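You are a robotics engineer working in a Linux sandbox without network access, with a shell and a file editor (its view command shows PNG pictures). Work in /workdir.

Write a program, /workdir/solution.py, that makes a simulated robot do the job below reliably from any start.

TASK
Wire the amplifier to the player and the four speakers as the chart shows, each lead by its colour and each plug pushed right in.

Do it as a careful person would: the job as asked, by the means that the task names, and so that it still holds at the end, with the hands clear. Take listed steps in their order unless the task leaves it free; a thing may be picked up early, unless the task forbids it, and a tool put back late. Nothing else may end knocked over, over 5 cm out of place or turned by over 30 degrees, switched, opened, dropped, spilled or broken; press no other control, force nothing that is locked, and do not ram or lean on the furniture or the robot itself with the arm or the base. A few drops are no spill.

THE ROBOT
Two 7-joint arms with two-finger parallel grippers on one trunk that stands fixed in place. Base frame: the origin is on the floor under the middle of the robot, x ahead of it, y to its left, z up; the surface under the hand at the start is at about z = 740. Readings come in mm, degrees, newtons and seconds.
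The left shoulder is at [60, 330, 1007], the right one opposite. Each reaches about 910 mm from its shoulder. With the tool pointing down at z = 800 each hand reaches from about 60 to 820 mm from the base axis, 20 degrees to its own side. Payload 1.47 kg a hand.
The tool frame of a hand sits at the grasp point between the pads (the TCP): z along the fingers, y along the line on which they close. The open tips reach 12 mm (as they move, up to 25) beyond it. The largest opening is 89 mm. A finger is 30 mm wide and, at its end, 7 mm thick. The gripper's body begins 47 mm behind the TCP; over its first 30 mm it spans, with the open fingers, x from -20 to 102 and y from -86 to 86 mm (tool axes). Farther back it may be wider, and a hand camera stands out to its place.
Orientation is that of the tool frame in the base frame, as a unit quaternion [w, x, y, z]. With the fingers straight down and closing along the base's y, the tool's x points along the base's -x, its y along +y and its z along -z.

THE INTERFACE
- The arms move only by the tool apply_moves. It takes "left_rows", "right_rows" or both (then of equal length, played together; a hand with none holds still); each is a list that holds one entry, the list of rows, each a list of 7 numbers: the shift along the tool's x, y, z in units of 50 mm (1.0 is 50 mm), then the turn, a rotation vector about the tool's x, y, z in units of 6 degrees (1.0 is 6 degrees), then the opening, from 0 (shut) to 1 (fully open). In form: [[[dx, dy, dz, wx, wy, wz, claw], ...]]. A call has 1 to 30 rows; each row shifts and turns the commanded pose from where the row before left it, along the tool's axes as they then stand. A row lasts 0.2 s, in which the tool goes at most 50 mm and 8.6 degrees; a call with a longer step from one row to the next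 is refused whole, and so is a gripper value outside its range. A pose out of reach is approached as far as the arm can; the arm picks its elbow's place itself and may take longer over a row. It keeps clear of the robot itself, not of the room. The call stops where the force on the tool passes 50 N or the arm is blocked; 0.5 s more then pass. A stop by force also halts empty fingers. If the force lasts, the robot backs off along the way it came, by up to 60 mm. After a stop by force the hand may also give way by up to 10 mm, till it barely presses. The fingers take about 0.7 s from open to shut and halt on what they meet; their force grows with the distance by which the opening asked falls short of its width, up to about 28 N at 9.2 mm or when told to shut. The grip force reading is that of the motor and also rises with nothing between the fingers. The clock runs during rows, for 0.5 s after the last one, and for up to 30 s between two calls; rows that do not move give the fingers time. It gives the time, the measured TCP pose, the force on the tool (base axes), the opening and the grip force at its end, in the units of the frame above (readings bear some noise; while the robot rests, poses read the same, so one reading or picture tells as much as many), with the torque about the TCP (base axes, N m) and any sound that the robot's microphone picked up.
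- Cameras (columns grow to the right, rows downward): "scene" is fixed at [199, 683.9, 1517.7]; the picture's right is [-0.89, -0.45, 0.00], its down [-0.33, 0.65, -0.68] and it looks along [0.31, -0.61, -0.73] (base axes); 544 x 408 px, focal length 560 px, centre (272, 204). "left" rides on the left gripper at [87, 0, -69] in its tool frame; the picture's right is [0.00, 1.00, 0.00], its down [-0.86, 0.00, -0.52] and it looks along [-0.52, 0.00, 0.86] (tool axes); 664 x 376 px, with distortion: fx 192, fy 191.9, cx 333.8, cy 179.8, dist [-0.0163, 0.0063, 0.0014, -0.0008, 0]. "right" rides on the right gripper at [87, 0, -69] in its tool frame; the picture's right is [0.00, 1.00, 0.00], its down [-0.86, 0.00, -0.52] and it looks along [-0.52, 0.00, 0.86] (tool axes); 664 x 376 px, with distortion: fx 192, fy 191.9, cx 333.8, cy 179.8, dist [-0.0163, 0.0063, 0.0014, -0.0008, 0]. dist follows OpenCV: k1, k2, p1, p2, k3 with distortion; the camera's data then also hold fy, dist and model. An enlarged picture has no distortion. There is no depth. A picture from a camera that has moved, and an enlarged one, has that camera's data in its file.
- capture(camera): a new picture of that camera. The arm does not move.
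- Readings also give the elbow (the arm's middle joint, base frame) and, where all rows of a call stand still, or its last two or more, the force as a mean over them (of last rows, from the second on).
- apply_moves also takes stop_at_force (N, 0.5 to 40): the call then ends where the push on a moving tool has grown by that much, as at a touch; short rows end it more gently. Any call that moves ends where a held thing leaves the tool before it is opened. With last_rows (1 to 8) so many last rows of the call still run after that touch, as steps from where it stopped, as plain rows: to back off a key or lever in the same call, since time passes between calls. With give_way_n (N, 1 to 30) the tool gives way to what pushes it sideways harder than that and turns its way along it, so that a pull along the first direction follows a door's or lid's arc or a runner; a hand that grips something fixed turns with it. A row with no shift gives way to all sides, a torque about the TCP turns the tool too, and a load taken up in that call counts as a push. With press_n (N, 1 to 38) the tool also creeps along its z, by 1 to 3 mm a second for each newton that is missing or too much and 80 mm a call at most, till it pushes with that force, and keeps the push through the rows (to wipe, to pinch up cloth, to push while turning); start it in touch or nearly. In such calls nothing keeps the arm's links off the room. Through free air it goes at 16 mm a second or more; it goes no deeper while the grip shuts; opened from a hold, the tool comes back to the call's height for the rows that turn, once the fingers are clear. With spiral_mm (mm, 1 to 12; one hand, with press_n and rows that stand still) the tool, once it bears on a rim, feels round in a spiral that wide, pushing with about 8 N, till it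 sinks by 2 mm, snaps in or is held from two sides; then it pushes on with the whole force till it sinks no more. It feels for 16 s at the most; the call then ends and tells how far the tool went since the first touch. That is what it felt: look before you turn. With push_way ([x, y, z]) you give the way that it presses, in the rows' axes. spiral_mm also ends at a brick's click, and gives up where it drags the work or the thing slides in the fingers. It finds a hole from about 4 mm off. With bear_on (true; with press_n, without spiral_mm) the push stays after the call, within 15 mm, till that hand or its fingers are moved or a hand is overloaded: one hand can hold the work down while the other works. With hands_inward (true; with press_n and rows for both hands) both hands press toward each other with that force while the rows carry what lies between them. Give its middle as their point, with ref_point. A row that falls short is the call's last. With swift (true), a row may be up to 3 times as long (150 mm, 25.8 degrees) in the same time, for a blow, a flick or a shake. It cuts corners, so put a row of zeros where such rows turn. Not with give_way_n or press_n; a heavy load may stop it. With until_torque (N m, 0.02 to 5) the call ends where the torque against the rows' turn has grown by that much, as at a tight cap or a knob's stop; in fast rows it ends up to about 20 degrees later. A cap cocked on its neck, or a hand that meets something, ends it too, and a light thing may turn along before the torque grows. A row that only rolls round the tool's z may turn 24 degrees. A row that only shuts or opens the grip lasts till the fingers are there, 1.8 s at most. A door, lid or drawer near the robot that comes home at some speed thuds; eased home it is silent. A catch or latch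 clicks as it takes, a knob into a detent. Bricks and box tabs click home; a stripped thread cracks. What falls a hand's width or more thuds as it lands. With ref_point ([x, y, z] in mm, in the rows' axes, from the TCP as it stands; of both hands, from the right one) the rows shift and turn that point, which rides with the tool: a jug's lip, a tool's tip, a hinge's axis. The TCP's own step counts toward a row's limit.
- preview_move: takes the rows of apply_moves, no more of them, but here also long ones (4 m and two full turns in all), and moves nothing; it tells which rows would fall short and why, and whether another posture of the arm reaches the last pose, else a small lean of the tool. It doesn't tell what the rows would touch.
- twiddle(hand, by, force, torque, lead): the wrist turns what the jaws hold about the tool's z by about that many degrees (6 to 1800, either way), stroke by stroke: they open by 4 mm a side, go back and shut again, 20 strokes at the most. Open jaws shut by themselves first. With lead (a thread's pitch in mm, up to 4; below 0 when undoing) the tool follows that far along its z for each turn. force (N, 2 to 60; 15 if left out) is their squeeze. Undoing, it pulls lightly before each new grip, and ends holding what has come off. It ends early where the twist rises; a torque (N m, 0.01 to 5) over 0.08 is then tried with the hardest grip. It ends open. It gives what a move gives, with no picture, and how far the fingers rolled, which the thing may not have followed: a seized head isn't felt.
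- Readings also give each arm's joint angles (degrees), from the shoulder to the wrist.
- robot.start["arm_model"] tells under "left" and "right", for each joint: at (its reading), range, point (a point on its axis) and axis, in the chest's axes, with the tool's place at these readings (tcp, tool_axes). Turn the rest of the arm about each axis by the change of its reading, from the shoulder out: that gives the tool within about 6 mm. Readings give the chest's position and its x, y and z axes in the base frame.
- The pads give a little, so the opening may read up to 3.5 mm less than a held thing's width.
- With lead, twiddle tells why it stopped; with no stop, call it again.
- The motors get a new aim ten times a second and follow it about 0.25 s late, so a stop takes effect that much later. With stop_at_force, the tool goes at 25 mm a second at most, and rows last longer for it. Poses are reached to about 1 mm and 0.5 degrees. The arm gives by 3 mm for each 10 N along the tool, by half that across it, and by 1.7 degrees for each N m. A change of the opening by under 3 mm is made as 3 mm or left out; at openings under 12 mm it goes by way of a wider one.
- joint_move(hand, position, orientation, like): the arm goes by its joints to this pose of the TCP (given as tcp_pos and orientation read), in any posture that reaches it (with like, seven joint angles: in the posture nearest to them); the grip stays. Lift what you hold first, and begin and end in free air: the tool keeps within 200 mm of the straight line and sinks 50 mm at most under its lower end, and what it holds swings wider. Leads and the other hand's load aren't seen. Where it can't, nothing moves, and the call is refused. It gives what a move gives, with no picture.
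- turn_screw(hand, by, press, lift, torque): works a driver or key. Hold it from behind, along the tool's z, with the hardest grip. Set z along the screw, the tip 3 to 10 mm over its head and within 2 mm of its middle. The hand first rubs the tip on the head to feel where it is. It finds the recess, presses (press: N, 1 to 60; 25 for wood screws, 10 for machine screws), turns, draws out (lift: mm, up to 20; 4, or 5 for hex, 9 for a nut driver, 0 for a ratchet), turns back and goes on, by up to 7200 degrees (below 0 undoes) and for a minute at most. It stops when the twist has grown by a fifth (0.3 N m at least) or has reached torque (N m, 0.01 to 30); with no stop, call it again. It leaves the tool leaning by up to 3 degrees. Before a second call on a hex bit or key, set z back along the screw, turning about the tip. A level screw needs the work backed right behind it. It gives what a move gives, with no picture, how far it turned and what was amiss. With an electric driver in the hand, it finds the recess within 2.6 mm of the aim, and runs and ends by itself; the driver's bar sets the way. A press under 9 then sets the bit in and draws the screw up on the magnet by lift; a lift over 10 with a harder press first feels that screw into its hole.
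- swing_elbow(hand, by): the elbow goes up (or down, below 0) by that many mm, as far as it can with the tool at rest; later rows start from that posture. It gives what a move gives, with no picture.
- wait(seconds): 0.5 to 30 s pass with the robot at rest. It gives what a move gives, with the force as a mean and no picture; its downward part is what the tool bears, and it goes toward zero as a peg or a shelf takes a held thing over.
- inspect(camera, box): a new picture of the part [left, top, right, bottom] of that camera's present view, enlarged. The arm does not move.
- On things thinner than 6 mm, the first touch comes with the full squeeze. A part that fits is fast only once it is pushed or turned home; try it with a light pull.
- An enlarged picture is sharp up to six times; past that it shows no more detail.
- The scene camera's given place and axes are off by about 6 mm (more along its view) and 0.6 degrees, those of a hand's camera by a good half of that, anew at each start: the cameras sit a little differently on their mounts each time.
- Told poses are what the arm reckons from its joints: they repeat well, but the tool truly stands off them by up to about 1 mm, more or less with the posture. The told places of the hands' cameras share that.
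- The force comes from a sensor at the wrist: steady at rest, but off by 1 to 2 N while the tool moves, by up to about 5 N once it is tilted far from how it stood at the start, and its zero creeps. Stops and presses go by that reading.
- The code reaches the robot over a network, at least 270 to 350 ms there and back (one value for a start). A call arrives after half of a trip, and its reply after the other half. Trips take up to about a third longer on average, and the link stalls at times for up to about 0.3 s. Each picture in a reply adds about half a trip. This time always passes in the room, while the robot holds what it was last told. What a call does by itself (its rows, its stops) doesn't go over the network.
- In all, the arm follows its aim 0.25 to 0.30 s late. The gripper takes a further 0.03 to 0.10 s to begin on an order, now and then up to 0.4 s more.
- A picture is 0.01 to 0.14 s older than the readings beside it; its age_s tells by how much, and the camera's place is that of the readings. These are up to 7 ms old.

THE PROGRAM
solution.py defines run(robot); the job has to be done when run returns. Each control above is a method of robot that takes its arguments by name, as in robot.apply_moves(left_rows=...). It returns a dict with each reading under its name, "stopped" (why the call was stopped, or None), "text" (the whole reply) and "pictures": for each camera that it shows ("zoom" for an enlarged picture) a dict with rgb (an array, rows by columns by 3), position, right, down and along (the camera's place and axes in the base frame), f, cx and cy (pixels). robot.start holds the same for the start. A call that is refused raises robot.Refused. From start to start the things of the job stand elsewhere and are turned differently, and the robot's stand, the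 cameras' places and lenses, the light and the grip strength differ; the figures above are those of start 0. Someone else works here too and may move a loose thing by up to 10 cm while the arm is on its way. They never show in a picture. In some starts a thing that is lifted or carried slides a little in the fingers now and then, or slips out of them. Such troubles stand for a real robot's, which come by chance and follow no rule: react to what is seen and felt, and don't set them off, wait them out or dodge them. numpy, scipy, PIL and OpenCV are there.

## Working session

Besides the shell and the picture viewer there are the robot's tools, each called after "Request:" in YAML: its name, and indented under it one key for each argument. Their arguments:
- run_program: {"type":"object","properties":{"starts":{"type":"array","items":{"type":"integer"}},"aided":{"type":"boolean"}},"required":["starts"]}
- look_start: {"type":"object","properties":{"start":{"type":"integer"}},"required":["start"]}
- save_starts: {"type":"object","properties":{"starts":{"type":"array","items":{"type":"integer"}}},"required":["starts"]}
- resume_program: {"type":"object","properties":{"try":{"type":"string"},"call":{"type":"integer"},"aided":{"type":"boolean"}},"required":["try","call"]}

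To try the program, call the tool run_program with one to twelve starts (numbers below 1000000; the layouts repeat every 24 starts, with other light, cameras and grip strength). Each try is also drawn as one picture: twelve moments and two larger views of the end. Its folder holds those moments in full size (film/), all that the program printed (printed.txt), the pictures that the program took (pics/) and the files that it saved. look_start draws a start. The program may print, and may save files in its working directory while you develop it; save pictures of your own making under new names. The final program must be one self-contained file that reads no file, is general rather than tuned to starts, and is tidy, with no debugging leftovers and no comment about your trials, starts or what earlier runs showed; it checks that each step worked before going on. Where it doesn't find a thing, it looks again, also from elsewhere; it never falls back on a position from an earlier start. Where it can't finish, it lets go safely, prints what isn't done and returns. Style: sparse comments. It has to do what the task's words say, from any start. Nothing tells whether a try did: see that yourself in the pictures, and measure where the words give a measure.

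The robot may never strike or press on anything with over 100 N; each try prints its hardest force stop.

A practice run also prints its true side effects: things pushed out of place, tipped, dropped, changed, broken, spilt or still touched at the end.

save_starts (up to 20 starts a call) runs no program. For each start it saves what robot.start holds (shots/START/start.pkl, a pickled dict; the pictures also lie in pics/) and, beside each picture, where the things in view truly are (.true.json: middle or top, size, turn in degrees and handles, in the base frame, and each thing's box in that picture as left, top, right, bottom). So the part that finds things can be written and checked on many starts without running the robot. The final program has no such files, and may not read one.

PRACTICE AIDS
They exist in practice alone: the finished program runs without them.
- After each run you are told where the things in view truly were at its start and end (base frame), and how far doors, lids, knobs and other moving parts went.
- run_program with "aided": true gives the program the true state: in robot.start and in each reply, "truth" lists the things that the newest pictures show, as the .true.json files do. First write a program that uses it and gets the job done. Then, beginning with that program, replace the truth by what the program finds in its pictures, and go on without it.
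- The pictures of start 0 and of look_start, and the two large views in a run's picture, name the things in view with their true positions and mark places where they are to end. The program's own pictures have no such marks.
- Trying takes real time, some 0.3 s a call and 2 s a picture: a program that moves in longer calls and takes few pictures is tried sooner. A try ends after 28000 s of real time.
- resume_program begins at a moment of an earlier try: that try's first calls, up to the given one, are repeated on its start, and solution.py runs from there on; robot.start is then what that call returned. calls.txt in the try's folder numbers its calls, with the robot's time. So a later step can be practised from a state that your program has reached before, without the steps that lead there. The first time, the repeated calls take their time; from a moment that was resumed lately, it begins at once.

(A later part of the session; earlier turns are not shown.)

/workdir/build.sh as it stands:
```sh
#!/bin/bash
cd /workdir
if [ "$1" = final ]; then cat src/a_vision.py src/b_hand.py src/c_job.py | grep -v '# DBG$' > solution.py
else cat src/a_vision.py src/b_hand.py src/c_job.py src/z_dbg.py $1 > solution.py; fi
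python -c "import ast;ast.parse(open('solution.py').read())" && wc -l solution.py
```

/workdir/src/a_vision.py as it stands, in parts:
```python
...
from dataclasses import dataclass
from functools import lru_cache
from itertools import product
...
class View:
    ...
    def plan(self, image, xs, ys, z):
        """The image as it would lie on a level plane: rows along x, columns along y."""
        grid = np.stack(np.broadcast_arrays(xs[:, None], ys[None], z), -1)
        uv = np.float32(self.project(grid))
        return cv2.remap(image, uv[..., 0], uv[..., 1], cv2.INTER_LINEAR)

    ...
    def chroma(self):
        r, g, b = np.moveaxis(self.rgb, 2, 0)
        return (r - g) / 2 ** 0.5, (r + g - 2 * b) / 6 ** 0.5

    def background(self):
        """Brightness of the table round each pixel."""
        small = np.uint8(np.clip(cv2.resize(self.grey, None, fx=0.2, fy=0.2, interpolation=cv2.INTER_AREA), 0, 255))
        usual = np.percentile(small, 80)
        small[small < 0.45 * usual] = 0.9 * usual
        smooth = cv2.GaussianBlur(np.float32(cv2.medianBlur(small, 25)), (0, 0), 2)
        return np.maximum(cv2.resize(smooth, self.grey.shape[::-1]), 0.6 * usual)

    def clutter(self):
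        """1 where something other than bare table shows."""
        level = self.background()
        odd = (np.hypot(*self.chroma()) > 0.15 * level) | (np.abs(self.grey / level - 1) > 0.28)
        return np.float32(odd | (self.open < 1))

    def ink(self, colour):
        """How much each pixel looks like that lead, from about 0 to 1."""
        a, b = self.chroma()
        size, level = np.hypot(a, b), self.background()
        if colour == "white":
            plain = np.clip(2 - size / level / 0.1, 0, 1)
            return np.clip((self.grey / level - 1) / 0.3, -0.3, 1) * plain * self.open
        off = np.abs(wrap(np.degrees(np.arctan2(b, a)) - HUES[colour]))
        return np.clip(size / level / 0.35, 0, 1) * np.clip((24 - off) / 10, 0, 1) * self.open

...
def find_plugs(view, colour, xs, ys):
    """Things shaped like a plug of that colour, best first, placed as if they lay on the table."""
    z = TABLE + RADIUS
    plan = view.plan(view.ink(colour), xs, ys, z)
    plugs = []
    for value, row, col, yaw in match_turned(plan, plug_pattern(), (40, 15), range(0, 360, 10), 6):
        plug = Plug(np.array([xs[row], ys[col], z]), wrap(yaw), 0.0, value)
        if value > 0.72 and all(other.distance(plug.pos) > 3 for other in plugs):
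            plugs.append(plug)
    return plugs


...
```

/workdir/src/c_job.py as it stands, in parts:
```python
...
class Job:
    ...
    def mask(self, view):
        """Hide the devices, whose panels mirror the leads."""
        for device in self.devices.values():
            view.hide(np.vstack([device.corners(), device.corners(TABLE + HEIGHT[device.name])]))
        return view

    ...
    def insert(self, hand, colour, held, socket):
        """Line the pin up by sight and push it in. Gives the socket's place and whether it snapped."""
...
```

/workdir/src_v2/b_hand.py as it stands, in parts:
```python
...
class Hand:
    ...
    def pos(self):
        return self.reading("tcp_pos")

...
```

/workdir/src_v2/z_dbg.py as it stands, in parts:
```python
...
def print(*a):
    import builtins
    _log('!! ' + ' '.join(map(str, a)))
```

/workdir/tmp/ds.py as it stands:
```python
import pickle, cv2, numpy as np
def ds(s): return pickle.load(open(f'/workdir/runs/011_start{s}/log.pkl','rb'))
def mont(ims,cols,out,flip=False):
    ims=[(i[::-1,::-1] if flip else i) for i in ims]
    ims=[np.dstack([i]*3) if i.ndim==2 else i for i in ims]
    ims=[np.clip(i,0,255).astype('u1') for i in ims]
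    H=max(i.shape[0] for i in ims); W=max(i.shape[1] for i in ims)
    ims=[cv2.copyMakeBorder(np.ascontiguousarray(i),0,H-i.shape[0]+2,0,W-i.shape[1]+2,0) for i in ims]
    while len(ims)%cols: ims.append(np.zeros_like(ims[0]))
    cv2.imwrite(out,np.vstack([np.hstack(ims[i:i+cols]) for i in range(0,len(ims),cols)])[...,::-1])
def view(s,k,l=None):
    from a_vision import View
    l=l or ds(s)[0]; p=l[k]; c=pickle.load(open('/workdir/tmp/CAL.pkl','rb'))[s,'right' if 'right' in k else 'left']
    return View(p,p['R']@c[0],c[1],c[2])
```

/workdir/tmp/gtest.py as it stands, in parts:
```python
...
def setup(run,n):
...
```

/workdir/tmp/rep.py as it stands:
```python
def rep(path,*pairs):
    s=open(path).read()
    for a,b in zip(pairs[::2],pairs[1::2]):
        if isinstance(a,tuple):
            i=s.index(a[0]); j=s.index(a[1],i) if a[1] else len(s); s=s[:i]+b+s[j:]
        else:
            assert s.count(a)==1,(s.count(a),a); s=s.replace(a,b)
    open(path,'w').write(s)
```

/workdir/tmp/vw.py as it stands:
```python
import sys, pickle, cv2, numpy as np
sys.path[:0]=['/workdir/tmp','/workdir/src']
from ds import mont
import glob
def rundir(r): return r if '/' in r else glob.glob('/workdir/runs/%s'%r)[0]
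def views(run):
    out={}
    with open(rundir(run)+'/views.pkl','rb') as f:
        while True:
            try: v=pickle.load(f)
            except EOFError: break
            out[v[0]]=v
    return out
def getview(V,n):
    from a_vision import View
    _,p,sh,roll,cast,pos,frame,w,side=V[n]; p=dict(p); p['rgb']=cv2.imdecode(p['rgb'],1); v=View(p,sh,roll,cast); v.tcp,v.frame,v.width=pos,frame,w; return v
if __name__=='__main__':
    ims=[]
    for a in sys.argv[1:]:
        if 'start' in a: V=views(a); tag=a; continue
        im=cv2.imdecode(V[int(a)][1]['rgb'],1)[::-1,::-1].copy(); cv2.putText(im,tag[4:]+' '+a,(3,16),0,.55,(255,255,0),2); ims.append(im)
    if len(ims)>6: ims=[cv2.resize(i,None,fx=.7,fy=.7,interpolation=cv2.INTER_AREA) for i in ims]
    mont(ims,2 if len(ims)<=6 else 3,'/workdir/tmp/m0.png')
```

View /workdir/tmp/m0.png

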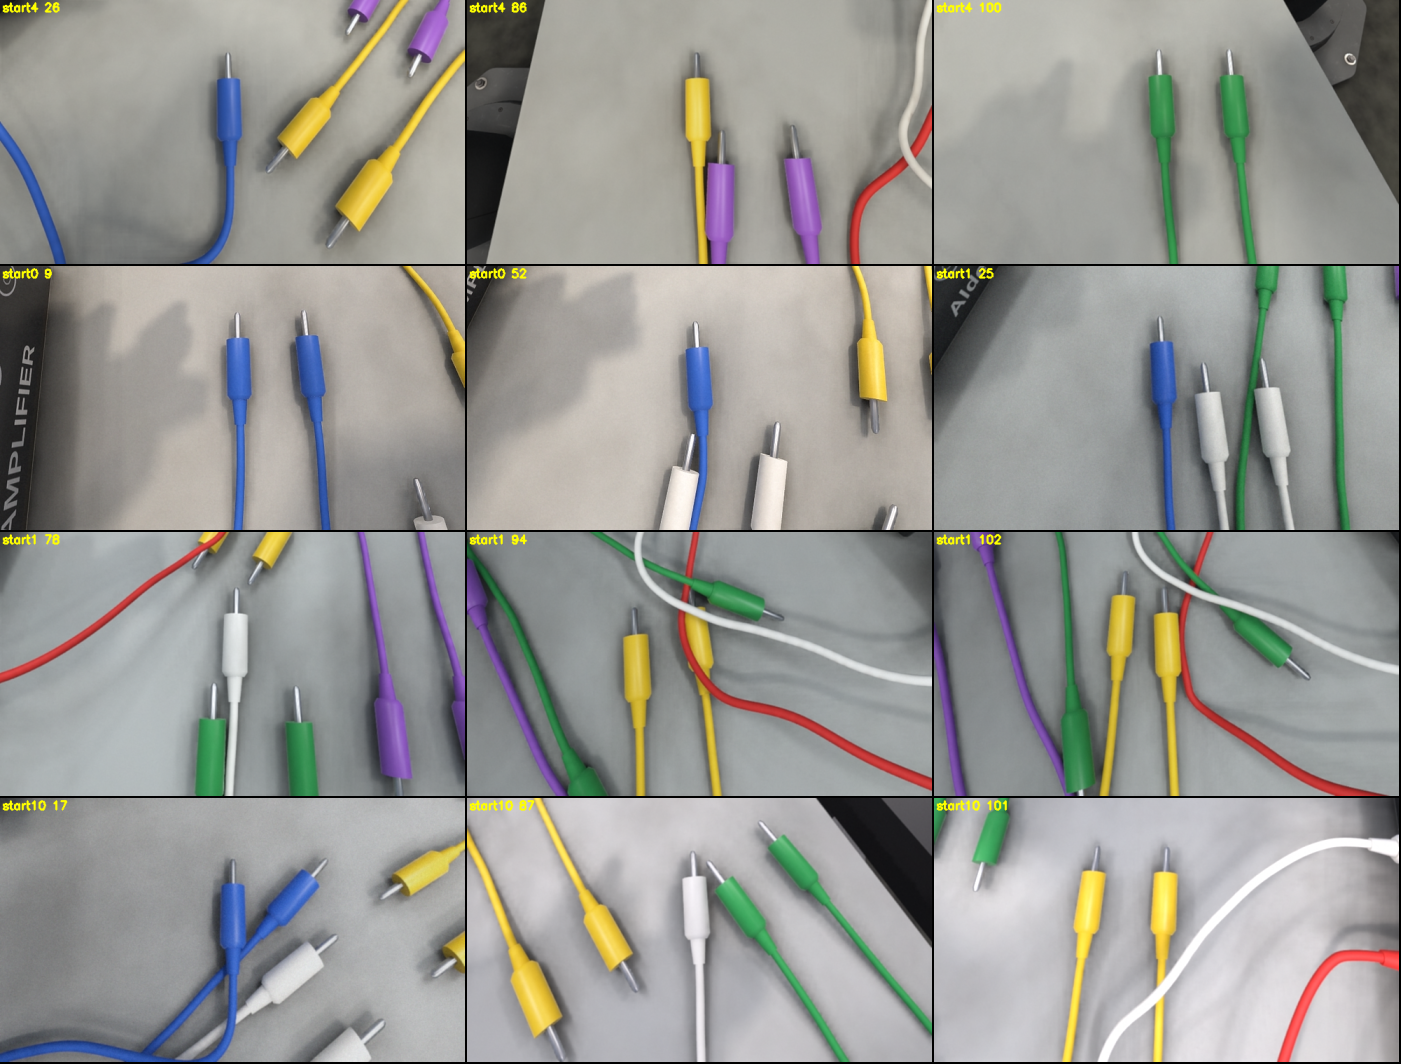

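```bash
cd /workdir && cat > tmp/t4.py <<'EOF'
import sys; sys.path[:0]=['tmp']
from gtest import *
ims=[]
for run,n in (('019_start4',100),('019_start0',9),('019_start10',87),('019_start1',78)):
    job,gv,c,plug,old=setup(run,n); v=job.mask(gv(n))
    xs, ys = (np.arange(a - 80, a + 80) for a in plug.pos[:2])
    print([(k,np.round(p.pos[:2]-plug.pos[:2]),round(p.score,2),round(g['fit_plug']([v],k,p,(1,1,0,4,0)).score,2)) for k in g['CHART'] for p in g['find_plugs'](v,k,xs,ys)])
    ims.append(cv2.cvtColor(np.uint8(np.clip(v.ink('white'),0,1)*255),cv2.COLOR_GRAY2RGB)[::-1,::-1].copy())
from ds import mont
mont(ims,2,'tmp/m0.png')
EOF
python tmp/t4.py
```

```text
[('white', array([-13.,  14.]), 0.95, np.float64(0.16)), ('green', array([-34.,  12.]), 1.24, np.float64(0.8)), ('green', array([-1.,  0.]), 1.22, np.float64(0.78))]
[('blue', array([0., 0.]), 1.21, np.float64(0.77)), ('blue', array([-36.,   5.]), 1.2, np.float64(0.76))]
[('white', array([ 1., -1.]), 1.4, np.float64(0.77)), ('yellow', array([ 42., -10.]), 1.24, np.float64(0.82)), ('yellow', array([79., -3.]), 1.07, np.float64(0.88)), ('green', array([-18.,  11.]), 1.22, np.float64(0.77)), ('green', array([-53.,   7.]), 1.2, np.float64(0.67))]
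[('red', array([69.,  3.]), 0.77, np.float64(0.27)), ('white', array([0., 0.]), 1.43, np.float64(0.9)), ('yellow', array([-12., -51.]), 0.87, np.float64(0.45)), ('green', array([ 3., 45.]), 0.99, np.float64(0.56)), ('green', array([-35.,  39.]), 0.97, np.float64(0.57)), ('purple', array([-74.,  21.]), 0.94, np.float64(0.82))]
```

View /workdir/tmp/m0.png

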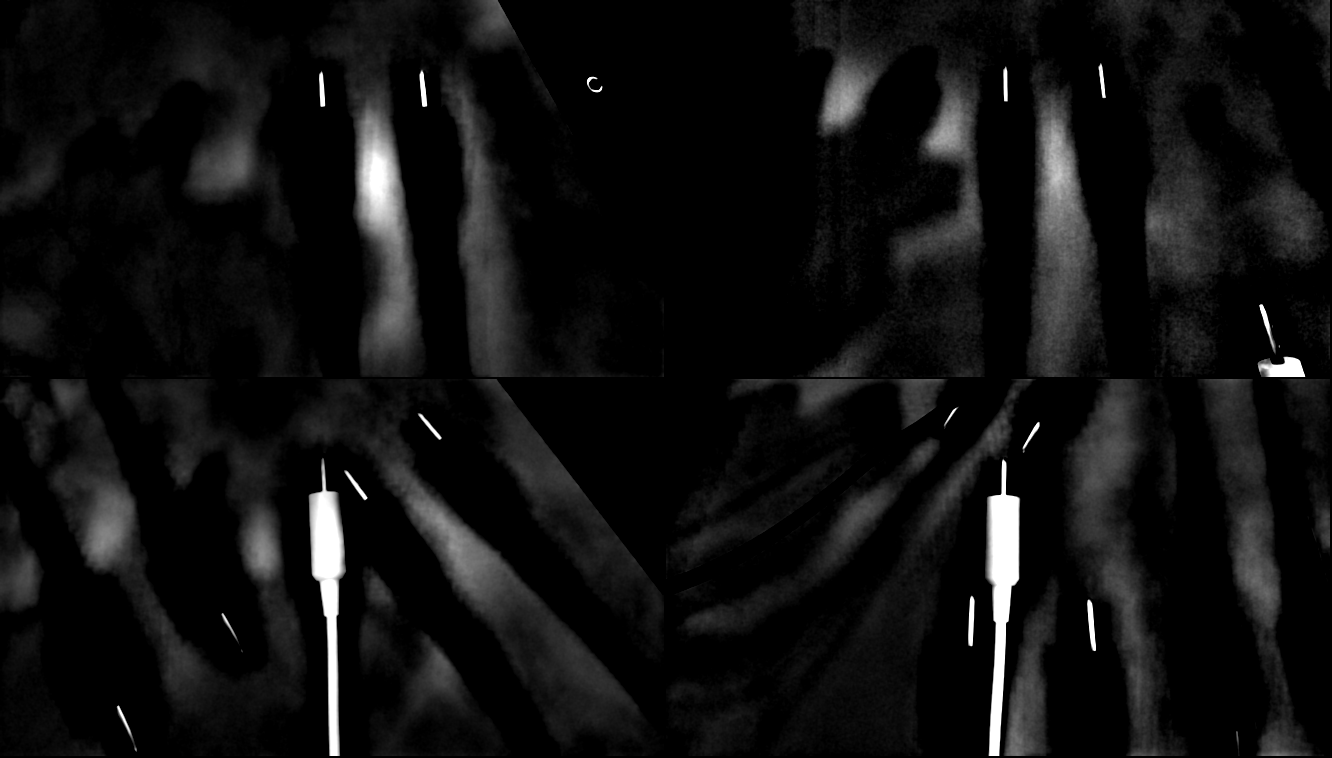

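```bash
cd /workdir && cat > tmp/e3.py <<'EOF'
import sys; sys.path.insert(0,'/workdir/tmp')
from rep import rep
A,B,C='src/a_vision.py','src/b_hand.py','src/c_job.py'
rep(A,('    def background(self):','    def clutter('),
'''    @cached_property
    def background(self):
        """Brightness of the table round each pixel."""
        usual = np.percentile(self.grey, 75)
        bare = np.where((self.grey < 0.45 * usual) | (np.hypot(*self.chroma()) > 0.2 * usual), usual, self.grey)
        small = np.uint8(np.clip(cv2.resize(bare, None, fx=0.2, fy=0.2, interpolation=cv2.INTER_AREA), 0, 255))
        smooth = cv2.GaussianBlur(np.float32(cv2.medianBlur(small, max(int(self.f / 14) | 1, 25))), (0, 0), 2)
        return np.maximum(cv2.resize(smooth, self.grey.shape[::-1]), 0.6 * usual)

''',"from functools import lru_cache","from functools import cached_property, lru_cache",
"level = self.background()\n        odd","level = self.background\n        odd",
"np.hypot(a, b), self.background()","np.hypot(a, b), self.background")
EOF
python tmp/e3.py && ./build.sh && python tmp/t4.py && cat > tmp/t5.py <<'EOF'
import sys; sys.path[:0]=['tmp']
from gtest import *
# white candidates in all search and measure views
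for run in sys.argv[1:]:
    L=open('runs/%s/log.txt'%run).read().split('\n'); out=[]
    first=[int(L[i-1].split()[1]) for i,l in enumerate(L) if ' measure ' in l][-1]
    job,gv,c,plug,old=setup(run,first)
    for i,l in enumerate(L):
        if ' measure ' in l or ' search ' in l:
            n=int(L[i-1].split()[1]); v=job.mask(gv(n))
            ps=g['find_plugs'](v,'white',np.arange(180.,job.line),np.arange(-300.,450))
            if ps: out.append('%s%d:'%('m' if 'measure' in l else 's',n)+','.join('%.2f'%p.score for p in ps))
    print(run,' '.join(out))
EOF
python tmp/t5.py 019_start0 019_start4 019_start1
```

```text
1275 solution.py
[('green', array([-34.,  12.]), 1.24, np.float64(0.77)), ('green', array([-1.,  0.]), 1.21, np.float64(0.73))]
[('blue', array([0., 0.]), 1.21, np.float64(0.78)), ('blue', array([-36.,   5.]), 1.2, np.float64(0.77))]
[('white', array([ 1., -1.]), 1.34, np.float64(0.63)), ('yellow', array([ 42., -10.]), 1.24, np.float64(0.83)), ('yellow', array([79., -3.]), 1.07, np.float64(0.88)), ('green', array([-18.,  11.]), 1.21, np.float64(0.71)), ('green', array([-54.,   7.]), 1.19, np.float64(0.64))]
[('red', array([69.,  3.]), 0.77, np.float64(0.27)), ('white', array([ 0., -1.]), 1.49, np.float64(0.88)), ('yellow', array([-12., -51.]), 0.87, np.float64(0.45)), ('green', array([ 3., 45.]), 0.99, np.float64(0.51)), ('green', array([-35.,  39.]), 0.97, np.float64(0.55)), ('purple', array([-74.,  21.]), 0.94, np.float64(0.81))]
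019_start0 s6:1.53,1.46 s17:1.48,1.46 s25:1.41,1.36 m28:1.26,1.19 s34:1.42,1.37 m37:1.26,1.18 s43:1.42,1.37 m46:1.25,1.17 s49:1.40,1.37 m52:1.10,0.98 s57:1.49,1.42 s65:1.51,1.49 s73:1.46,1.45 m76:1.34,1.14 s81:1.43,0.88 m84:1.43 s87:1.44,0.89,0.77 m90:1.42 s95:0.89,0.84 s103:0.73 s112:0.87,0.84 s121:0.76 s129:0.86,0.84 s135:0.84,0.78 s143:0.86,0.73,0.72 s165:0.82 s166:0.87,0.84,0.73 s169:0.91,0.76,0.73 s170:0.74 s171:0.82,0.81
019_start4 s8:1.48,1.38 s15:1.44,1.42 s23:1.40,0.89 s29:1.40,1.35 s37:1.42,1.40 s53:1.42,1.38 m56:1.37,1.33 s59:1.40,1.37 m62:1.41,1.41 s67:1.47,0.75,0.75 m70:1.46 s75:0.98,0.80,0.76,0.74 s83:1.02,0.81,0.80,0.78 m86:0.73 s89:0.97,0.79,0.77,0.77 s97:0.97,0.81,0.80,0.78 s103:0.86,0.84,0.81,0.76 s111:0.93,0.84,0.81 s119:0.93,0.80,0.79 s120:0.75 s121:0.92,0.79,0.77 s122:0.87,0.86,0.83,0.77,0.75 s123:0.80,0.75 s124:0.76 m127:0.90 s134:0.91,0.85,0.79,0.79,0.73 s135:0.91,0.86,0.76,0.74,0.73 s136:0.74 s137:0.91,0.81,0.79 s138:0.90,0.86,0.84,0.79,0.76 s139:0.80,0.75 s140:0.74 s146:0.90,0.85,0.82,0.79 s147:0.93,0.82,0.77,0.77,0.75 s148:0.77,0.75 s149:0.93,0.86,0.83 s150:0.83,0.83,0.78,0.74,0.73 s151:0.76 s152:0.75 s162:0.95,0.94,0.85 s172:0.96,0.85,0.82,0.76 s178:0.94,0.87,0.84 s184:0.92,0.83,0.80,0.77 s192:0.93,0.76 s198:0.87,0.80,0.75
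019_start1 s8:1.48,1.47 s14:1.50,1.46 m17:0.80 s22:1.46,1.40 m25:1.40,1.27 s28:1.42,1.42 m31:1.34 s37:1.49,1.41 s43:1.50,1.41 s53:1.49,1.42 s61:1.49,1.41 m64:1.40,1.31 s67:1.46,1.19 m70:1.44,0.91 s75:1.52,0.95 m78:1.49 s83:1.43,0.85,0.77 m86:1.61,0.75 s91:0.92,0.87,0.86 m94:0.74,0.74,0.72 s99:0.90,0.89 m102:0.75 s106:0.91,0.91 s115:0.94,0.91,0.85 m118:0.76 s124:0.92,0.90 s126:0.80,0.78,0.74 s127:0.92,0.86,0.76,0.76 s133:0.91,0.88 s134:0.90,0.89 s136:0.77,0.74,0.73 s137:0.92,0.86,0.76,0.73 s143:0.91,0.91 s144:0.92,0.90 s146:0.78,0.74,0.73 s147:0.93,0.87,0.77,0.73 s157:0.91,0.90 s158:0.91,0.91 s160:0.78,0.77,0.73 s161:0.93,0.86,0.78,0.75 m164:0.76 s167:0.91,0.91,0.78 s168:0.91,0.90 s170:0.76,0.76,0.72 s171:0.92,0.84,0.76 s181:0.91,0.91 s182:0.91,0.90 s184:0.78,0.75,0.72 s185:0.92,0.85,0.77 s187:0.74 s197:0.92,0.92 s198:0.91,0.91 s199:0.72 s200:0.77,0.76,0.72 s201:0.92,0.85,0.76 s203:0.78 s211:0.91,0.90,0.83 m214:0.89,0.74 s219:0.92,0.92 s229:0.79,0.73
```

View /workdir/tmp/m0.png

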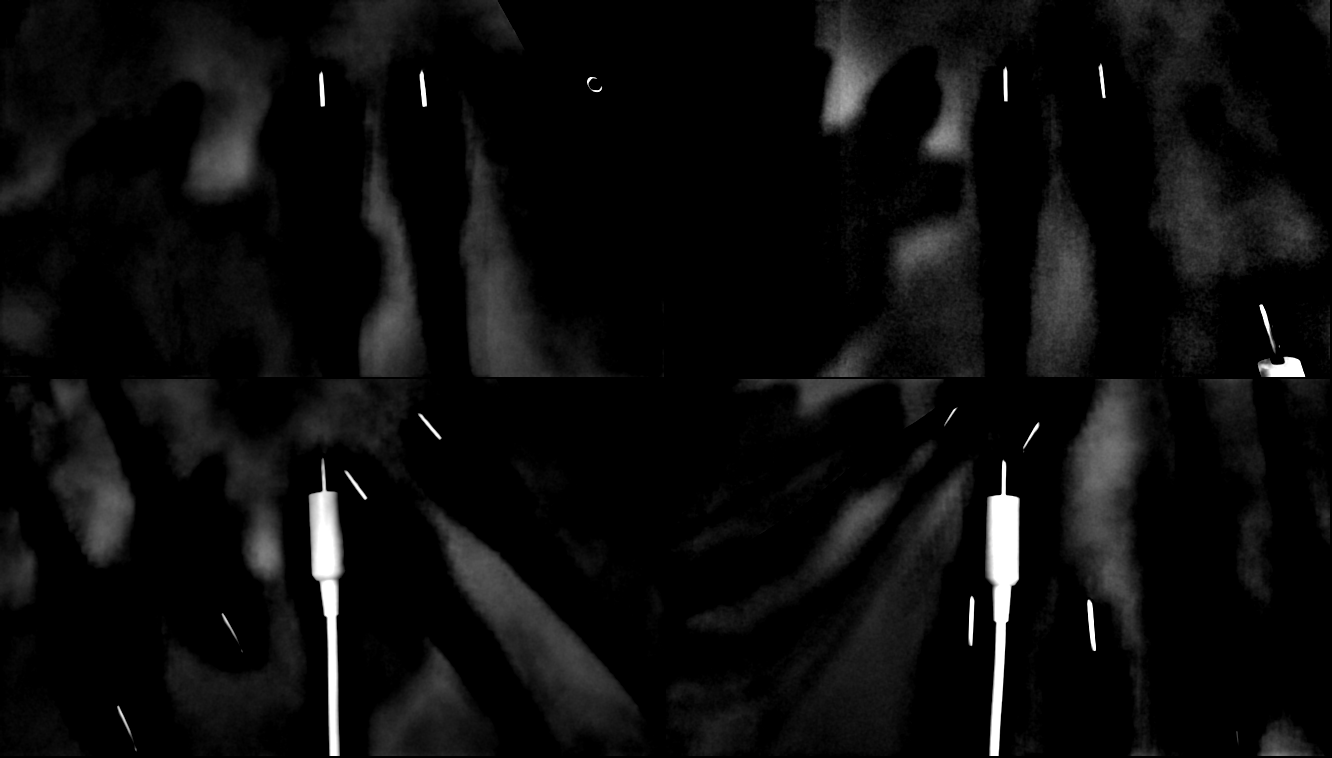

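```bash
cd /workdir && python - <<'EOF'
import sys; sys.path.insert(0,'/workdir/tmp')
from rep import rep
rep('src/a_vision.py',"    plan = view.plan(view.ink(colour), xs, ys, z)\n","    plan = view.plan(view.ink(colour), xs, ys, z) * (0.86 if colour == \"white\" else 1)\n")
EOF
./build.sh
```

```text
1275 solution.py
```

Request:
run_program:
  starts: [2,3,5,6,7,8,9,11,12,13,14,15]

```text
start 2: the program ran to its end; ended at 1179 s after 551 calls; force stops 0; side effects: none; picture: runs/020_start2/film.png
truly, at the start (base frame, mm): white audio lead middle [369.0, 265.0, 743.0]; white jack plug middle [397.0, 169.0, 746.0], turned -174.0 degrees; white jack plug middle [361.0, 166.0, 746.0], turned -174.0 degrees; red audio lead middle [470.0, -68.0, 743.0]; red jack plug middle [500.0, 28.0, 746.0], turned -7.0 degrees; red jack plug middle [464.0, 32.0, 746.0], turned 174.0 degrees; green audio lead middle [298.0, 313.0, 743.0]; green jack plug middle [316.0, 216.0, 746.0], turned -180.0 degrees; green jack plug middle [280.0, 216.0, 746.0], turned -180.0 degrees; blue audio lead middle [413.0, 197.0, 743.0]; blue jack plug middle [448.0, 116.0, 746.0], turned -148.0 degrees; blue jack plug middle [418.0, 97.0, 746.0], turned 32.0 degrees; yellow audio lead middle [412.0, -114.0, 742.0]; yellow jack plug middle [425.0, -2.0, 746.0], turned 2.0 degrees; yellow jack plug middle [389.0, -4.0, 746.0], turned -177.0 degrees; purple audio lead middle [269.0, -87.0, 742.0]
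truly, at the end (base frame, mm): white audio lead middle [449.0, 51.0, 764.0]; white jack plug middle [523.0, 159.0, 785.0], turned 96.0 degrees; white jack plug middle [524.0, -55.0, 785.0], turned -93.0 degrees; red audio lead middle [460.0, 9.0, 775.0]; red jack plug middle [524.0, 117.0, 785.0], turned -90.0 degrees; red jack plug middle [524.0, -99.0, 785.0], turned -90.0 degrees; green audio lead middle [442.0, 338.0, 769.0]; green jack plug middle [524.0, 430.0, 785.0], turned -95.0 degrees; green jack plug middle [524.0, 244.0, 785.0], turned -91.0 degrees; blue audio lead middle [439.0, 278.0, 765.0]; blue jack plug middle [524.0, 327.0, 785.0], turned 100.0 degrees; blue jack plug middle [524.0, 202.0, 785.0], turned -93.0 degrees; yellow audio lead middle [451.0, -55.0, 770.0]; yellow jack plug middle [524.0, 75.0, 785.0], turned -88.0 degrees; yellow jack plug middle [524.0, -184.0, 785.0], turned -90.0 degrees; purple audio lead middle [440.0, -123.0, 763.0]

start 3: the program ran to its end; ended at 1038 s after 504 calls; force stops 0; side effects: none; picture: runs/020_start3/film.png
truly, at the start (base frame, mm): white audio lead middle [317.0, 182.0, 743.0]; white jack plug middle [348.0, 87.0, 746.0], turned -172.0 degrees; white jack plug middle [312.0, 83.0, 746.0], turned -172.0 degrees; red audio lead middle [366.0, -54.0, 744.0]; red jack plug middle [426.0, 19.0, 746.0], turned -20.0 degrees; red jack plug middle [396.0, 47.0, 746.0], turned -27.0 degrees; green audio lead middle [233.0, 221.0, 743.0]; green jack plug middle [255.0, 125.0, 746.0], turned -177.0 degrees; green jack plug middle [219.0, 123.0, 746.0], turned -177.0 degrees; blue audio lead middle [388.0, 285.0, 743.0]; blue jack plug middle [410.0, 189.0, 746.0],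 turned -176.0 degrees; blue jack plug middle [374.0, 188.0, 746.0], turned -176.0 degrees; yellow audio lead middle [338.0, -103.0, 743.0]; yellow jack plug middle [353.0, 9.0, 746.0], turned -42.0 degrees; yellow jack plug middle [319.0, 7.0, 746.0], turned 2.0 degrees; purple audio lead middle [269.0, -186.0, 742.0]
truly, at the end (base frame, mm): white audio lead middle [394.0, 56.0, 767.0]; white jack plug middle [474.0, 154.0, 785.0], turned -167.0 degrees; white jack plug middle [473.0, -44.0, 785.0], turned -91.0 degrees; red audio lead middle [397.0, 10.0, 763.0]; red jack plug middle [474.0, -89.0, 785.0], turned -50.0 degrees; red jack plug middle [474.0, 112.0, 785.0], turned -89.0 degrees; green audio lead middle [392.0, 333.0, 770.0]; green jack plug middle [474.0, 425.0, 785.0], turned 122.0 degrees; green jack plug middle [474.0, 238.0, 785.0], turned -92.0 degrees; blue audio lead middle [385.0, 259.0, 764.0]; blue jack plug middle [474.0, 321.0, 785.0], turned -102.0 degrees; blue jack plug middle [474.0, 196.0, 785.0], turned -91.0 degrees; yellow audio lead middle [410.0, -55.0, 777.0]; yellow jack plug middle [474.0, 70.0, 785.0], turned 91.0 degrees; yellow jack plug middle [474.0, -179.0, 785.0], turned -91.0 degrees; purple audio lead middle [386.0, -123.0, 766.0]

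start 5: the program ran to its end; ended at 1164 s after 557 calls; force stops 0; side effects: none; picture: runs/020_start5/film.png
truly, at the start (base frame, mm): white audio lead middle [400.0, 264.0, 743.0]; white jack plug middle [407.0, 165.0, 746.0], turned 174.0 degrees; white jack plug middle [371.0, 169.0, 746.0], turned 174.0 degrees; red audio lead middle [442.0, -58.0, 744.0]; red jack plug middle [487.0, 32.0, 746.0], turned -17.0 degrees; red jack plug middle [452.0, 42.0, 746.0], turned -15.0 degrees; green audio lead middle [248.0, 293.0, 740.0]; green jack plug middle [320.0, 226.0, 746.0], turned -143.0 degrees; green jack plug middle [291.0, 204.0, 746.0], turned -142.0 degrees; blue audio lead middle [467.0, 291.0, 743.0]; blue jack plug middle [498.0, 197.0, 746.0], turned -171.0 degrees; blue jack plug middle [462.0, 192.0, 746.0], turned -171.0 degrees; yellow audio lead middle [395.0, -75.0, 743.0]; yellow jack plug middle [403.0, 36.0, 746.0], turned 2.0 degrees; yellow jack plug middle [369.0, 36.0, 746.0], turned 5.0 degrees; purple audio lead middle [254.0, -37.0, 740.0]
truly, at the end (base frame, mm): white audio lead middle [455.0, 33.0, 773.0]; white jack plug middle [524.0, 157.0, 785.0], turned -95.0 degrees; white jack plug middle [524.0, -53.0, 785.0], turned -90.0 degrees; red audio lead middle [448.0, 8.0, 765.0]; red jack plug middle [524.0, 116.0, 785.0], turned -91.0 degrees; red jack plug middle [524.0, -96.0, 785.0], turned -92.0 degrees; green audio lead middle [442.0, 335.0, 769.0]; green jack plug middle [524.0, 426.0, 785.0], turned -90.0 degrees; green jack plug middle [524.0, 242.0, 785.0], turned -91.0 degrees; blue audio lead middle [446.0, 261.0, 767.0]; blue jack plug middle [524.0, 200.0, 785.0], turned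 -91.0 degrees; blue jack plug middle [524.0, 325.0, 785.0], turned 91.0 degrees; yellow audio lead middle [451.0, -42.0, 773.0]; yellow jack plug middle [524.0, -183.0, 785.0], turned 87.0 degrees; yellow jack plug middle [524.0, 74.0, 785.0], turned -85.0 degrees; purple audio lead middle [438.0, -124.0, 766.0]

start 6: the program ran to its end; ended at 1080 s after 514 calls; force stops 0; side effects: none; picture: runs/020_start6/film.png
truly, at the start (base frame, mm): white audio lead middle [327.0, 331.0, 743.0]; white jack plug middle [349.0, 234.0, 746.0], turned -178.0 degrees; white jack plug middle [313.0, 233.0, 746.0], turned -177.0 degrees; red audio lead middle [393.0, -138.0, 743.0]; red jack plug middle [433.0, -46.0, 746.0], turned -14.0 degrees; red jack plug middle [398.0, -38.0, 746.0], turned 167.0 degrees; green audio lead middle [280.0, 212.0, 743.0]; green jack plug middle [323.0, 123.0, 746.0], turned -165.0 degrees; green jack plug middle [288.0, 114.0, 746.0], turned -165.0 degrees; blue audio lead middle [375.0, 182.0, 743.0]; blue jack plug middle [417.0, 104.0, 746.0], turned -143.0 degrees; blue jack plug middle [389.0, 83.0, 746.0], turned 37.0 degrees; yellow audio lead middle [334.0, -169.0, 742.0]; yellow jack plug middle [361.0, -60.0, 746.0], turned -5.0 degrees; yellow jack plug middle [325.0, -56.0, 746.0], turned 176.0 degrees; purple audio lead middle [265.0, -128.0, 742.0]
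truly, at the end (base frame, mm): white audio lead middle [397.0, 59.0, 767.0]; white jack plug middle [474.0, 161.0, 785.0], turned -91.0 degrees; white jack plug middle [474.0, -45.0, 785.0], turned -91.0 degrees; red audio lead middle [396.0, 8.0, 771.0]; red jack plug middle [474.0, -89.0, 785.0], turned 88.0 degrees; red jack plug middle [474.0, 119.0, 785.0], turned -89.0 degrees; green audio lead middle [390.0, 336.0, 768.0]; green jack plug middle [474.0, 424.0, 785.0], turned 102.0 degrees; green jack plug middle [472.0, 245.0, 785.0], turned -91.0 degrees; blue audio lead middle [387.0, 278.0, 763.0]; blue jack plug middle [473.0, 330.0, 785.0], turned -120.0 degrees; blue jack plug middle [474.0, 203.0, 785.0], turned -91.0 degrees; yellow audio lead middle [390.0, -50.0, 765.0]; yellow jack plug middle [474.0, -176.0, 785.0], turned -80.0 degrees; yellow jack plug middle [474.0, 77.0, 785.0], turned -89.0 degrees; purple audio lead middle [386.0, -116.0, 764.0]

start 7: the program ran to its end; ended at 3099 s after 1585 calls; force stops 0; side effects: none; picture: runs/020_start7/film.png
truly, at the start (base frame, mm): white audio lead middle [395.0, 231.0, 743.0]; white jack plug middle [396.0, 132.0, 746.0], turned 170.0 degrees; white jack plug middle [360.0, 138.0, 746.0], turned 170.0 degrees; red audio lead middle [488.0, -75.0, 743.0]; red jack plug middle [504.0, 24.0, 746.0], turned 1.0 degrees; red jack plug middle [468.0, 23.0, 746.0], turned -179.0 degrees; green audio lead middle [321.0, 276.0, 743.0]; green jack plug middle [317.0, 177.0, 746.0], turned 167.0 degrees; green jack plug middle [282.0, 185.0, 746.0], turned 167.0 degrees; blue audio lead middle [448.0, 300.0, 755.0]; blue jack plug middle [496.0, 256.0, 746.0], turned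 -163.0 degrees; blue jack plug middle [461.0, 245.0, 746.0], turned 18.0 degrees; yellow audio lead middle [450.0, 12.0, 742.0]; yellow jack plug middle [489.0, 115.0, 746.0], turned 21.0 degrees; yellow jack plug middle [456.0, 102.0, 746.0], turned -159.0 degrees; purple audio lead middle [322.0, -55.0, 742.0]
truly, at the end (base frame, mm): white audio lead middle [459.0, 55.0, 760.0]; white jack plug middle [523.0, 163.0, 785.0], turned 90.0 degrees; white jack plug middle [524.0, -49.0, 785.0], turned -91.0 degrees; red audio lead middle [472.0, 13.0, 768.0]; red jack plug middle [524.0, 120.0, 785.0], turned -89.0 degrees; red jack plug middle [524.0, -93.0, 785.0], turned -90.0 degrees; green audio lead middle [439.0, 334.0, 772.0]; green jack plug middle [524.0, 422.0, 785.0], turned -144.0 degrees; green jack plug middle [524.0, 247.0, 785.0], turned -91.0 degrees; blue audio lead middle [467.0, 267.0, 778.0]; blue jack plug middle [524.0, 333.0, 785.0], turned -110.0 degrees; blue jack plug middle [524.0, 205.0, 785.0], turned -92.0 degrees; yellow audio lead middle [459.0, 28.0, 750.0]; yellow jack plug middle [507.0, 120.0, 746.0], turned 18.0 degrees; yellow jack plug middle [524.0, 79.0, 784.0], turned -87.0 degrees; purple audio lead middle [436.0, -116.0, 764.0]

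start 8: the program ran to its end; ended at 1386 s after 618 calls; force stops 0; side effects: none; picture: runs/020_start8/film.png
truly, at the start (base frame, mm): white audio lead middle [389.0, 326.0, 743.0]; white jack plug middle [453.0, 250.0, 746.0], turned -149.0 degrees; white jack plug middle [423.0, 232.0, 746.0], turned -153.0 degrees; red audio lead middle [494.0, -96.0, 743.0]; red jack plug middle [519.0, 1.0, 746.0], turned -4.0 degrees; red jack plug middle [483.0, 4.0, 746.0], turned 177.0 degrees; green audio lead middle [371.0, 326.0, 745.0]; green jack plug middle [370.0, 224.0, 746.0], turned -111.0 degrees; green jack plug middle [334.0, 237.0, 746.0], turned -11.0 degrees; blue audio lead middle [537.0, 197.0, 743.0]; blue jack plug middle [511.0, 101.0, 746.0], turned 149.0 degrees; blue jack plug middle [480.0, 119.0, 746.0], turned -32.0 degrees; yellow audio lead middle [383.0, -26.0, 744.0]; yellow jack plug middle [380.0, 86.0, 746.0], turned 14.0 degrees; yellow jack plug middle [344.0, 80.0, 746.0], turned 12.0 degrees; purple audio lead middle [418.0, -125.0, 743.0]
truly, at the end (base frame, mm): white audio lead middle [497.0, 56.0, 766.0]; white jack plug middle [574.0, 159.0, 785.0], turned 91.0 degrees; white jack plug middle [574.0, -46.0, 785.0], turned 91.0 degrees; red audio lead middle [496.0, 12.0, 766.0]; red jack plug middle [574.0, -90.0, 785.0], turned 85.0 degrees; red jack plug middle [574.0, 117.0, 785.0], turned -89.0 degrees; green audio lead middle [491.0, 337.0, 779.0]; green jack plug middle [574.0, 427.0, 785.0], turned -89.0 degrees; green jack plug middle [574.0, 244.0, 785.0], turned -91.0 degrees; blue audio lead middle [485.0, 263.0, 765.0]; blue jack plug middle [574.0, 329.0, 785.0], turned 96.0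 degrees; blue jack plug middle [574.0, 202.0, 785.0], turned -91.0 degrees; yellow audio lead middle [497.0, -46.0, 764.0]; yellow jack plug middle [574.0, -174.0, 785.0], turned -90.0 degrees; yellow jack plug middle [574.0, 76.0, 785.0], turned -89.0 degrees; purple audio lead middle [524.0, -117.0, 780.0]

start 9: the program ran to its end; ended at 1323 s after 641 calls; force stops 0; side effects: none; picture: runs/020_start9/film.png
truly, at the start (base frame, mm): white audio lead middle [394.0, 264.0, 743.0]; white jack plug middle [398.0, 165.0, 746.0], turned 172.0 degrees; white jack plug middle [363.0, 170.0, 746.0], turned 172.0 degrees; red audio lead middle [494.0, 5.0, 743.0]; red jack plug middle [483.0, 104.0, 746.0], turned 19.0 degrees; red jack plug middle [449.0, 92.0, 746.0], turned -161.0 degrees; green audio lead middle [274.0, 375.0, 743.0]; green jack plug middle [317.0, 286.0, 746.0], turned -165.0 degrees; green jack plug middle [282.0, 277.0, 746.0], turned -165.0 degrees; blue audio lead middle [465.0, 318.0, 743.0]; blue jack plug middle [483.0, 221.0, 746.0], turned -179.0 degrees; blue jack plug middle [447.0, 221.0, 746.0], turned -179.0 degrees; yellow audio lead middle [411.0, -16.0, 742.0]; yellow jack plug middle [406.0, 97.0, 746.0], turned 12.0 degrees; yellow jack plug middle [371.0, 89.0, 746.0], turned -167.0 degrees; purple audio lead middle [319.0, -68.0, 742.0]
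truly, at the end (base frame, mm): white audio lead middle [445.0, 121.0, 772.0]; white jack plug middle [524.0, 216.0, 785.0], turned -98.0 degrees; white jack plug middle [523.0, 22.0, 785.0], turned -93.0 degrees; red audio lead middle [464.0, 77.0, 773.0]; red jack plug middle [524.0, 174.0, 785.0], turned -90.0 degrees; red jack plug middle [521.0, -21.0, 785.0], turned -92.0 degrees; green audio lead middle [443.0, 394.0, 765.0]; green jack plug middle [524.0, 484.0, 785.0], turned 119.0 degrees; green jack plug middle [524.0, 301.0, 785.0], turned -92.0 degrees; blue audio lead middle [445.0, 322.0, 768.0]; blue jack plug middle [524.0, 259.0, 785.0], turned -91.0 degrees; blue jack plug middle [524.0, 385.0, 785.0], turned -90.0 degrees; yellow audio lead middle [442.0, 6.0, 771.0]; yellow jack plug middle [524.0, 132.0, 785.0], turned -89.0 degrees; yellow jack plug middle [524.0, -121.0, 785.0], turned -90.0 degrees; purple audio lead middle [440.0, -67.0, 764.0]

start 11: the program did not end by itself; ended at 25187 s after 10974 calls; force stops 0; side effects: wi amp tipped; wi amp was pushed out of place; picture: runs/020_start11/film.png
truly, at the start (base frame, mm): white audio lead middle [451.0, 398.0, 743.0]; white jack plug middle [442.0, 299.0, 746.0], turned -112.0 degrees; white jack plug middle [407.0, 308.0, 746.0], turned 164.0 degrees; red audio lead middle [478.0, 59.0, 747.0]; red jack plug middle [520.0, 149.0, 746.0], turned -16.0 degrees; red jack plug middle [485.0, 159.0, 746.0], turned 166.0 degrees; green audio lead middle [446.0, 287.0, 743.0]; green jack plug middle [415.0, 194.0, 746.0], turned 151.0 degrees; green jack plug middle [384.0, 211.0, 746.0], turned 151.0 degrees; blue audio lead middle [526.0, 358.0,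 743.0]; blue jack plug middle [527.0, 258.0, 746.0], turned 159.0 degrees; blue jack plug middle [494.0, 271.0, 746.0], turned -21.0 degrees; yellow audio lead middle [469.0, -47.0, 742.0]; yellow jack plug middle [456.0, 65.0, 746.0], turned 16.0 degrees; yellow jack plug middle [421.0, 55.0, 746.0], turned -164.0 degrees; purple audio lead middle [367.0, -43.0, 742.0]
truly, at the end (base frame, mm): white audio lead middle [395.0, 272.0, 843.0]; white jack plug middle [444.0, 330.0, 832.0], turned 55.0 degrees; white jack plug middle [458.0, 174.0, 785.0], turned -143.0 degrees; red audio lead middle [412.0, 244.0, 792.0]; red jack plug middle [421.0, 149.0, 785.0], turned -136.0 degrees; red jack plug middle [401.0, 241.0, 746.0], turned 112.0 degrees; green audio lead middle [429.0, 506.0, 756.0]; green jack plug middle [574.0, 519.0, 785.0], turned -95.0 degrees; green jack plug middle [325.0, 400.0, 746.0], turned 140.0 degrees; blue audio lead middle [449.0, 436.0, 831.0]; blue jack plug middle [573.0, 425.0, 785.0], turned 88.0 degrees; blue jack plug middle [419.0, 365.0, 832.0], turned 52.0 degrees; yellow audio lead middle [449.0, 52.0, 789.0]; yellow jack plug middle [574.0, -77.0, 785.0], turned 86.0 degrees; yellow jack plug middle [453.0, 213.0, 765.0], turned -152.0 degrees; purple audio lead middle [403.0, -123.0, 753.0]

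start 12: the program ran to its end; ended at 1262 s after 614 calls; force stops 0; side effects: none; picture: runs/020_start12/film.png
truly, at the start (base frame, mm): white audio lead middle [322.0, 318.0, 743.0]; white jack plug middle [354.0, 224.0, 746.0], turned -171.0 degrees; white jack plug middle [318.0, 219.0, 746.0], turned -171.0 degrees; red audio lead middle [447.0, 39.0, 743.0]; red jack plug middle [457.0, 139.0, 746.0], turned 6.0 degrees; red jack plug middle [422.0, 135.0, 746.0], turned -174.0 degrees; green audio lead middle [261.0, 423.0, 743.0]; green jack plug middle [284.0, 327.0, 746.0], turned -177.0 degrees; green jack plug middle [248.0, 325.0, 746.0], turned -177.0 degrees; blue audio lead middle [402.0, 435.0, 743.0]; blue jack plug middle [422.0, 338.0, 746.0], turned -177.0 degrees; blue jack plug middle [386.0, 337.0, 746.0], turned -177.0 degrees; yellow audio lead middle [243.0, 98.0, 742.0]; yellow jack plug middle [276.0, 205.0, 746.0], turned 168.0 degrees; yellow jack plug middle [240.0, 210.0, 746.0], turned 173.0 degrees; purple audio lead middle [318.0, 18.0, 742.0]
truly, at the end (base frame, mm): white audio lead middle [397.0, 153.0, 768.0]; white jack plug middle [474.0, 257.0, 785.0], turned 176.0 degrees; white jack plug middle [474.0, 47.0, 785.0], turned -92.0 degrees; red audio lead middle [398.0, 110.0, 764.0]; red jack plug middle [474.0, 3.0, 785.0], turned 88.0 degrees; red jack plug middle [474.0, 215.0, 785.0], turned 89.0 degrees; green audio lead middle [390.0, 434.0, 770.0]; green jack plug middle [474.0, 523.0, 785.0], turned -96.0 degrees; green jack plug middle [473.0, 341.0, 785.0], turned -91.0 degrees; blue audio lead middle [385.0, 364.0, 764.0]; blue jack plug middle [474.0, 429.0, 785.0],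 turned -124.0 degrees; blue jack plug middle [474.0, 299.0, 785.0], turned -91.0 degrees; yellow audio lead middle [435.0, 34.0, 783.0]; yellow jack plug middle [474.0, -80.0, 785.0], turned 74.0 degrees; yellow jack plug middle [474.0, 173.0, 785.0], turned -89.0 degrees; purple audio lead middle [429.0, -13.0, 781.0]

start 13: the program ran to its end; ended at 1157 s after 540 calls; force stops 0; side effects: none; picture: runs/020_start13/film.png
truly, at the start (base frame, mm): white audio lead middle [352.0, 301.0, 743.0]; white jack plug middle [354.0, 202.0, 746.0], turned 171.0 degrees; white jack plug middle [318.0, 208.0, 746.0], turned 171.0 degrees; red audio lead middle [327.0, -7.0, 743.0]; red jack plug middle [345.0, 91.0, 746.0], turned 0.0 degrees; red jack plug middle [309.0, 91.0, 746.0], turned -180.0 degrees; green audio lead middle [258.0, 267.0, 743.0]; green jack plug middle [260.0, 168.0, 746.0], turned 171.0 degrees; green jack plug middle [225.0, 175.0, 746.0], turned 171.0 degrees; blue audio lead middle [432.0, 126.0, 746.0]; blue jack plug middle [423.0, 32.0, 746.0], turned 173.0 degrees; blue jack plug middle [387.0, 36.0, 746.0], turned 173.0 degrees; yellow audio lead middle [435.0, 8.0, 742.0]; yellow jack plug middle [430.0, 122.0, 746.0], turned 20.0 degrees; yellow jack plug middle [397.0, 110.0, 746.0], turned -162.0 degrees; purple audio lead middle [224.0, -175.0, 742.0]
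truly, at the end (base frame, mm): white audio lead middle [396.0, 63.0, 766.0]; white jack plug middle [474.0, 163.0, 785.0], turned 99.0 degrees; white jack plug middle [474.0, -40.0, 785.0], turned -91.0 degrees; red audio lead middle [396.0, 18.0, 765.0]; red jack plug middle [474.0, -83.0, 785.0], turned -88.0 degrees; red jack plug middle [474.0, 121.0, 785.0], turned -89.0 degrees; green audio lead middle [392.0, 338.0, 765.0]; green jack plug middle [474.0, 425.0, 785.0], turned -92.0 degrees; green jack plug middle [474.0, 248.0, 785.0], turned -92.0 degrees; blue audio lead middle [408.0, 264.0, 772.0]; blue jack plug middle [474.0, 329.0, 785.0], turned -91.0 degrees; blue jack plug middle [474.0, 205.0, 785.0], turned -89.0 degrees; yellow audio lead middle [390.0, -45.0, 763.0]; yellow jack plug middle [474.0, -173.0, 785.0], turned -90.0 degrees; yellow jack plug middle [474.0, 79.0, 785.0], turned -89.0 degrees; purple audio lead middle [389.0, -118.0, 765.0]

start 14: the program ran to its end; ended at 1025 s after 496 calls; force stops 0; side effects: none; picture: runs/020_start14/film.png
truly, at the start (base frame, mm): white audio lead middle [319.0, 192.0, 745.0]; white jack plug middle [348.0, 94.0, 746.0], turned -172.0 degrees; white jack plug middle [304.0, 94.0, 746.0], turned -164.0 degrees; red audio lead middle [397.0, -46.0, 744.0]; red jack plug middle [430.0, 46.0, 746.0], turned 163.0 degrees; red jack plug middle [396.0, 56.0, 746.0], turned 163.0 degrees; green audio lead middle [300.0, 196.0, 744.0]; green jack plug middle [265.0, 102.0, 746.0], turned -34.0 degrees; green jack plug middle [233.0, 125.0, 746.0], turned -30.0 degrees; blue audio lead middle [434.0, 255.0, 743.0]; blue jack plug middle [419.0, 156.0, 746.0],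 turned 152.0 degrees; blue jack plug middle [387.0, 173.0, 746.0], turned -28.0 degrees; yellow audio lead middle [391.0, -173.0, 742.0]; yellow jack plug middle [364.0, -64.0, 746.0], turned 22.0 degrees; yellow jack plug middle [331.0, -78.0, 746.0], turned -157.0 degrees; purple audio lead middle [279.0, -111.0, 742.0]
truly, at the end (base frame, mm): white audio lead middle [428.0, 88.0, 783.0]; white jack plug middle [474.0, 159.0, 785.0], turned -92.0 degrees; white jack plug middle [474.0, -45.0, 785.0], turned -92.0 degrees; red audio lead middle [425.0, 14.0, 772.0]; red jack plug middle [474.0, 116.0, 785.0], turned -89.0 degrees; red jack plug middle [474.0, -89.0, 785.0], turned -90.0 degrees; green audio lead middle [436.0, 293.0, 785.0]; green jack plug middle [474.0, 421.0, 785.0], turned 92.0 degrees; green jack plug middle [474.0, 242.0, 785.0], turned 91.0 degrees; blue audio lead middle [386.0, 260.0, 763.0]; blue jack plug middle [474.0, 332.0, 785.0], turned 168.0 degrees; blue jack plug middle [474.0, 201.0, 785.0], turned -93.0 degrees; yellow audio lead middle [422.0, -40.0, 782.0]; yellow jack plug middle [474.0, -181.0, 785.0], turned 89.0 degrees; yellow jack plug middle [474.0, 75.0, 785.0], turned -90.0 degrees; purple audio lead middle [387.0, -121.0, 765.0]

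start 15: the program ran to its end; ended at 1265 s after 649 calls; force stops 0; side effects: none; picture: runs/020_start15/film.png
truly, at the start (base frame, mm): white audio lead middle [351.0, 320.0, 743.0]; white jack plug middle [365.0, 220.0, 746.0], turned 174.0 degrees; white jack plug middle [330.0, 224.0, 746.0], turned 174.0 degrees; red audio lead middle [414.0, -110.0, 743.0]; red jack plug middle [418.0, -10.0, 746.0], turned 8.0 degrees; red jack plug middle [383.0, -15.0, 746.0], turned -172.0 degrees; green audio lead middle [315.0, 196.0, 743.0]; green jack plug middle [320.0, 97.0, 746.0], turned 172.0 degrees; green jack plug middle [284.0, 102.0, 746.0], turned 172.0 degrees; blue audio lead middle [414.0, 187.0, 743.0]; blue jack plug middle [404.0, 90.0, 746.0], turned 165.0 degrees; blue jack plug middle [370.0, 100.0, 746.0], turned 165.0 degrees; yellow audio lead middle [351.0, -87.0, 744.0]; yellow jack plug middle [371.0, 17.0, 746.0], turned 2.0 degrees; yellow jack plug middle [342.0, 29.0, 746.0], turned -177.0 degrees; purple audio lead middle [315.0, -83.0, 744.0]
truly, at the end (base frame, mm): white audio lead middle [411.0, 40.0, 769.0]; white jack plug middle [474.0, -39.0, 785.0], turned -90.0 degrees; white jack plug middle [474.0, 162.0, 785.0], turned -89.0 degrees; red audio lead middle [402.0, 14.0, 762.0]; red jack plug middle [474.0, -83.0, 785.0], turned 81.0 degrees; red jack plug middle [473.0, 121.0, 785.0], turned -90.0 degrees; green audio lead middle [389.0, 337.0, 779.0]; green jack plug middle [474.0, 428.0, 785.0], turned -170.0 degrees; green jack plug middle [474.0, 247.0, 785.0], turned -91.0 degrees; blue audio lead middle [388.0, 281.0, 770.0]; blue jack plug middle [474.0, 339.0, 785.0], turned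 -156.0 degrees; blue jack plug middle [474.0, 205.0, 785.0], turned -90.0 degrees; yellow audio lead middle [402.0, -38.0, 773.0]; yellow jack plug middle [474.0, -182.0, 785.0], turned 88.0 degrees; yellow jack plug middle [474.0, 79.0, 785.0], turned 90.0 degrees; purple audio lead middle [389.0, -119.0, 763.0]
```

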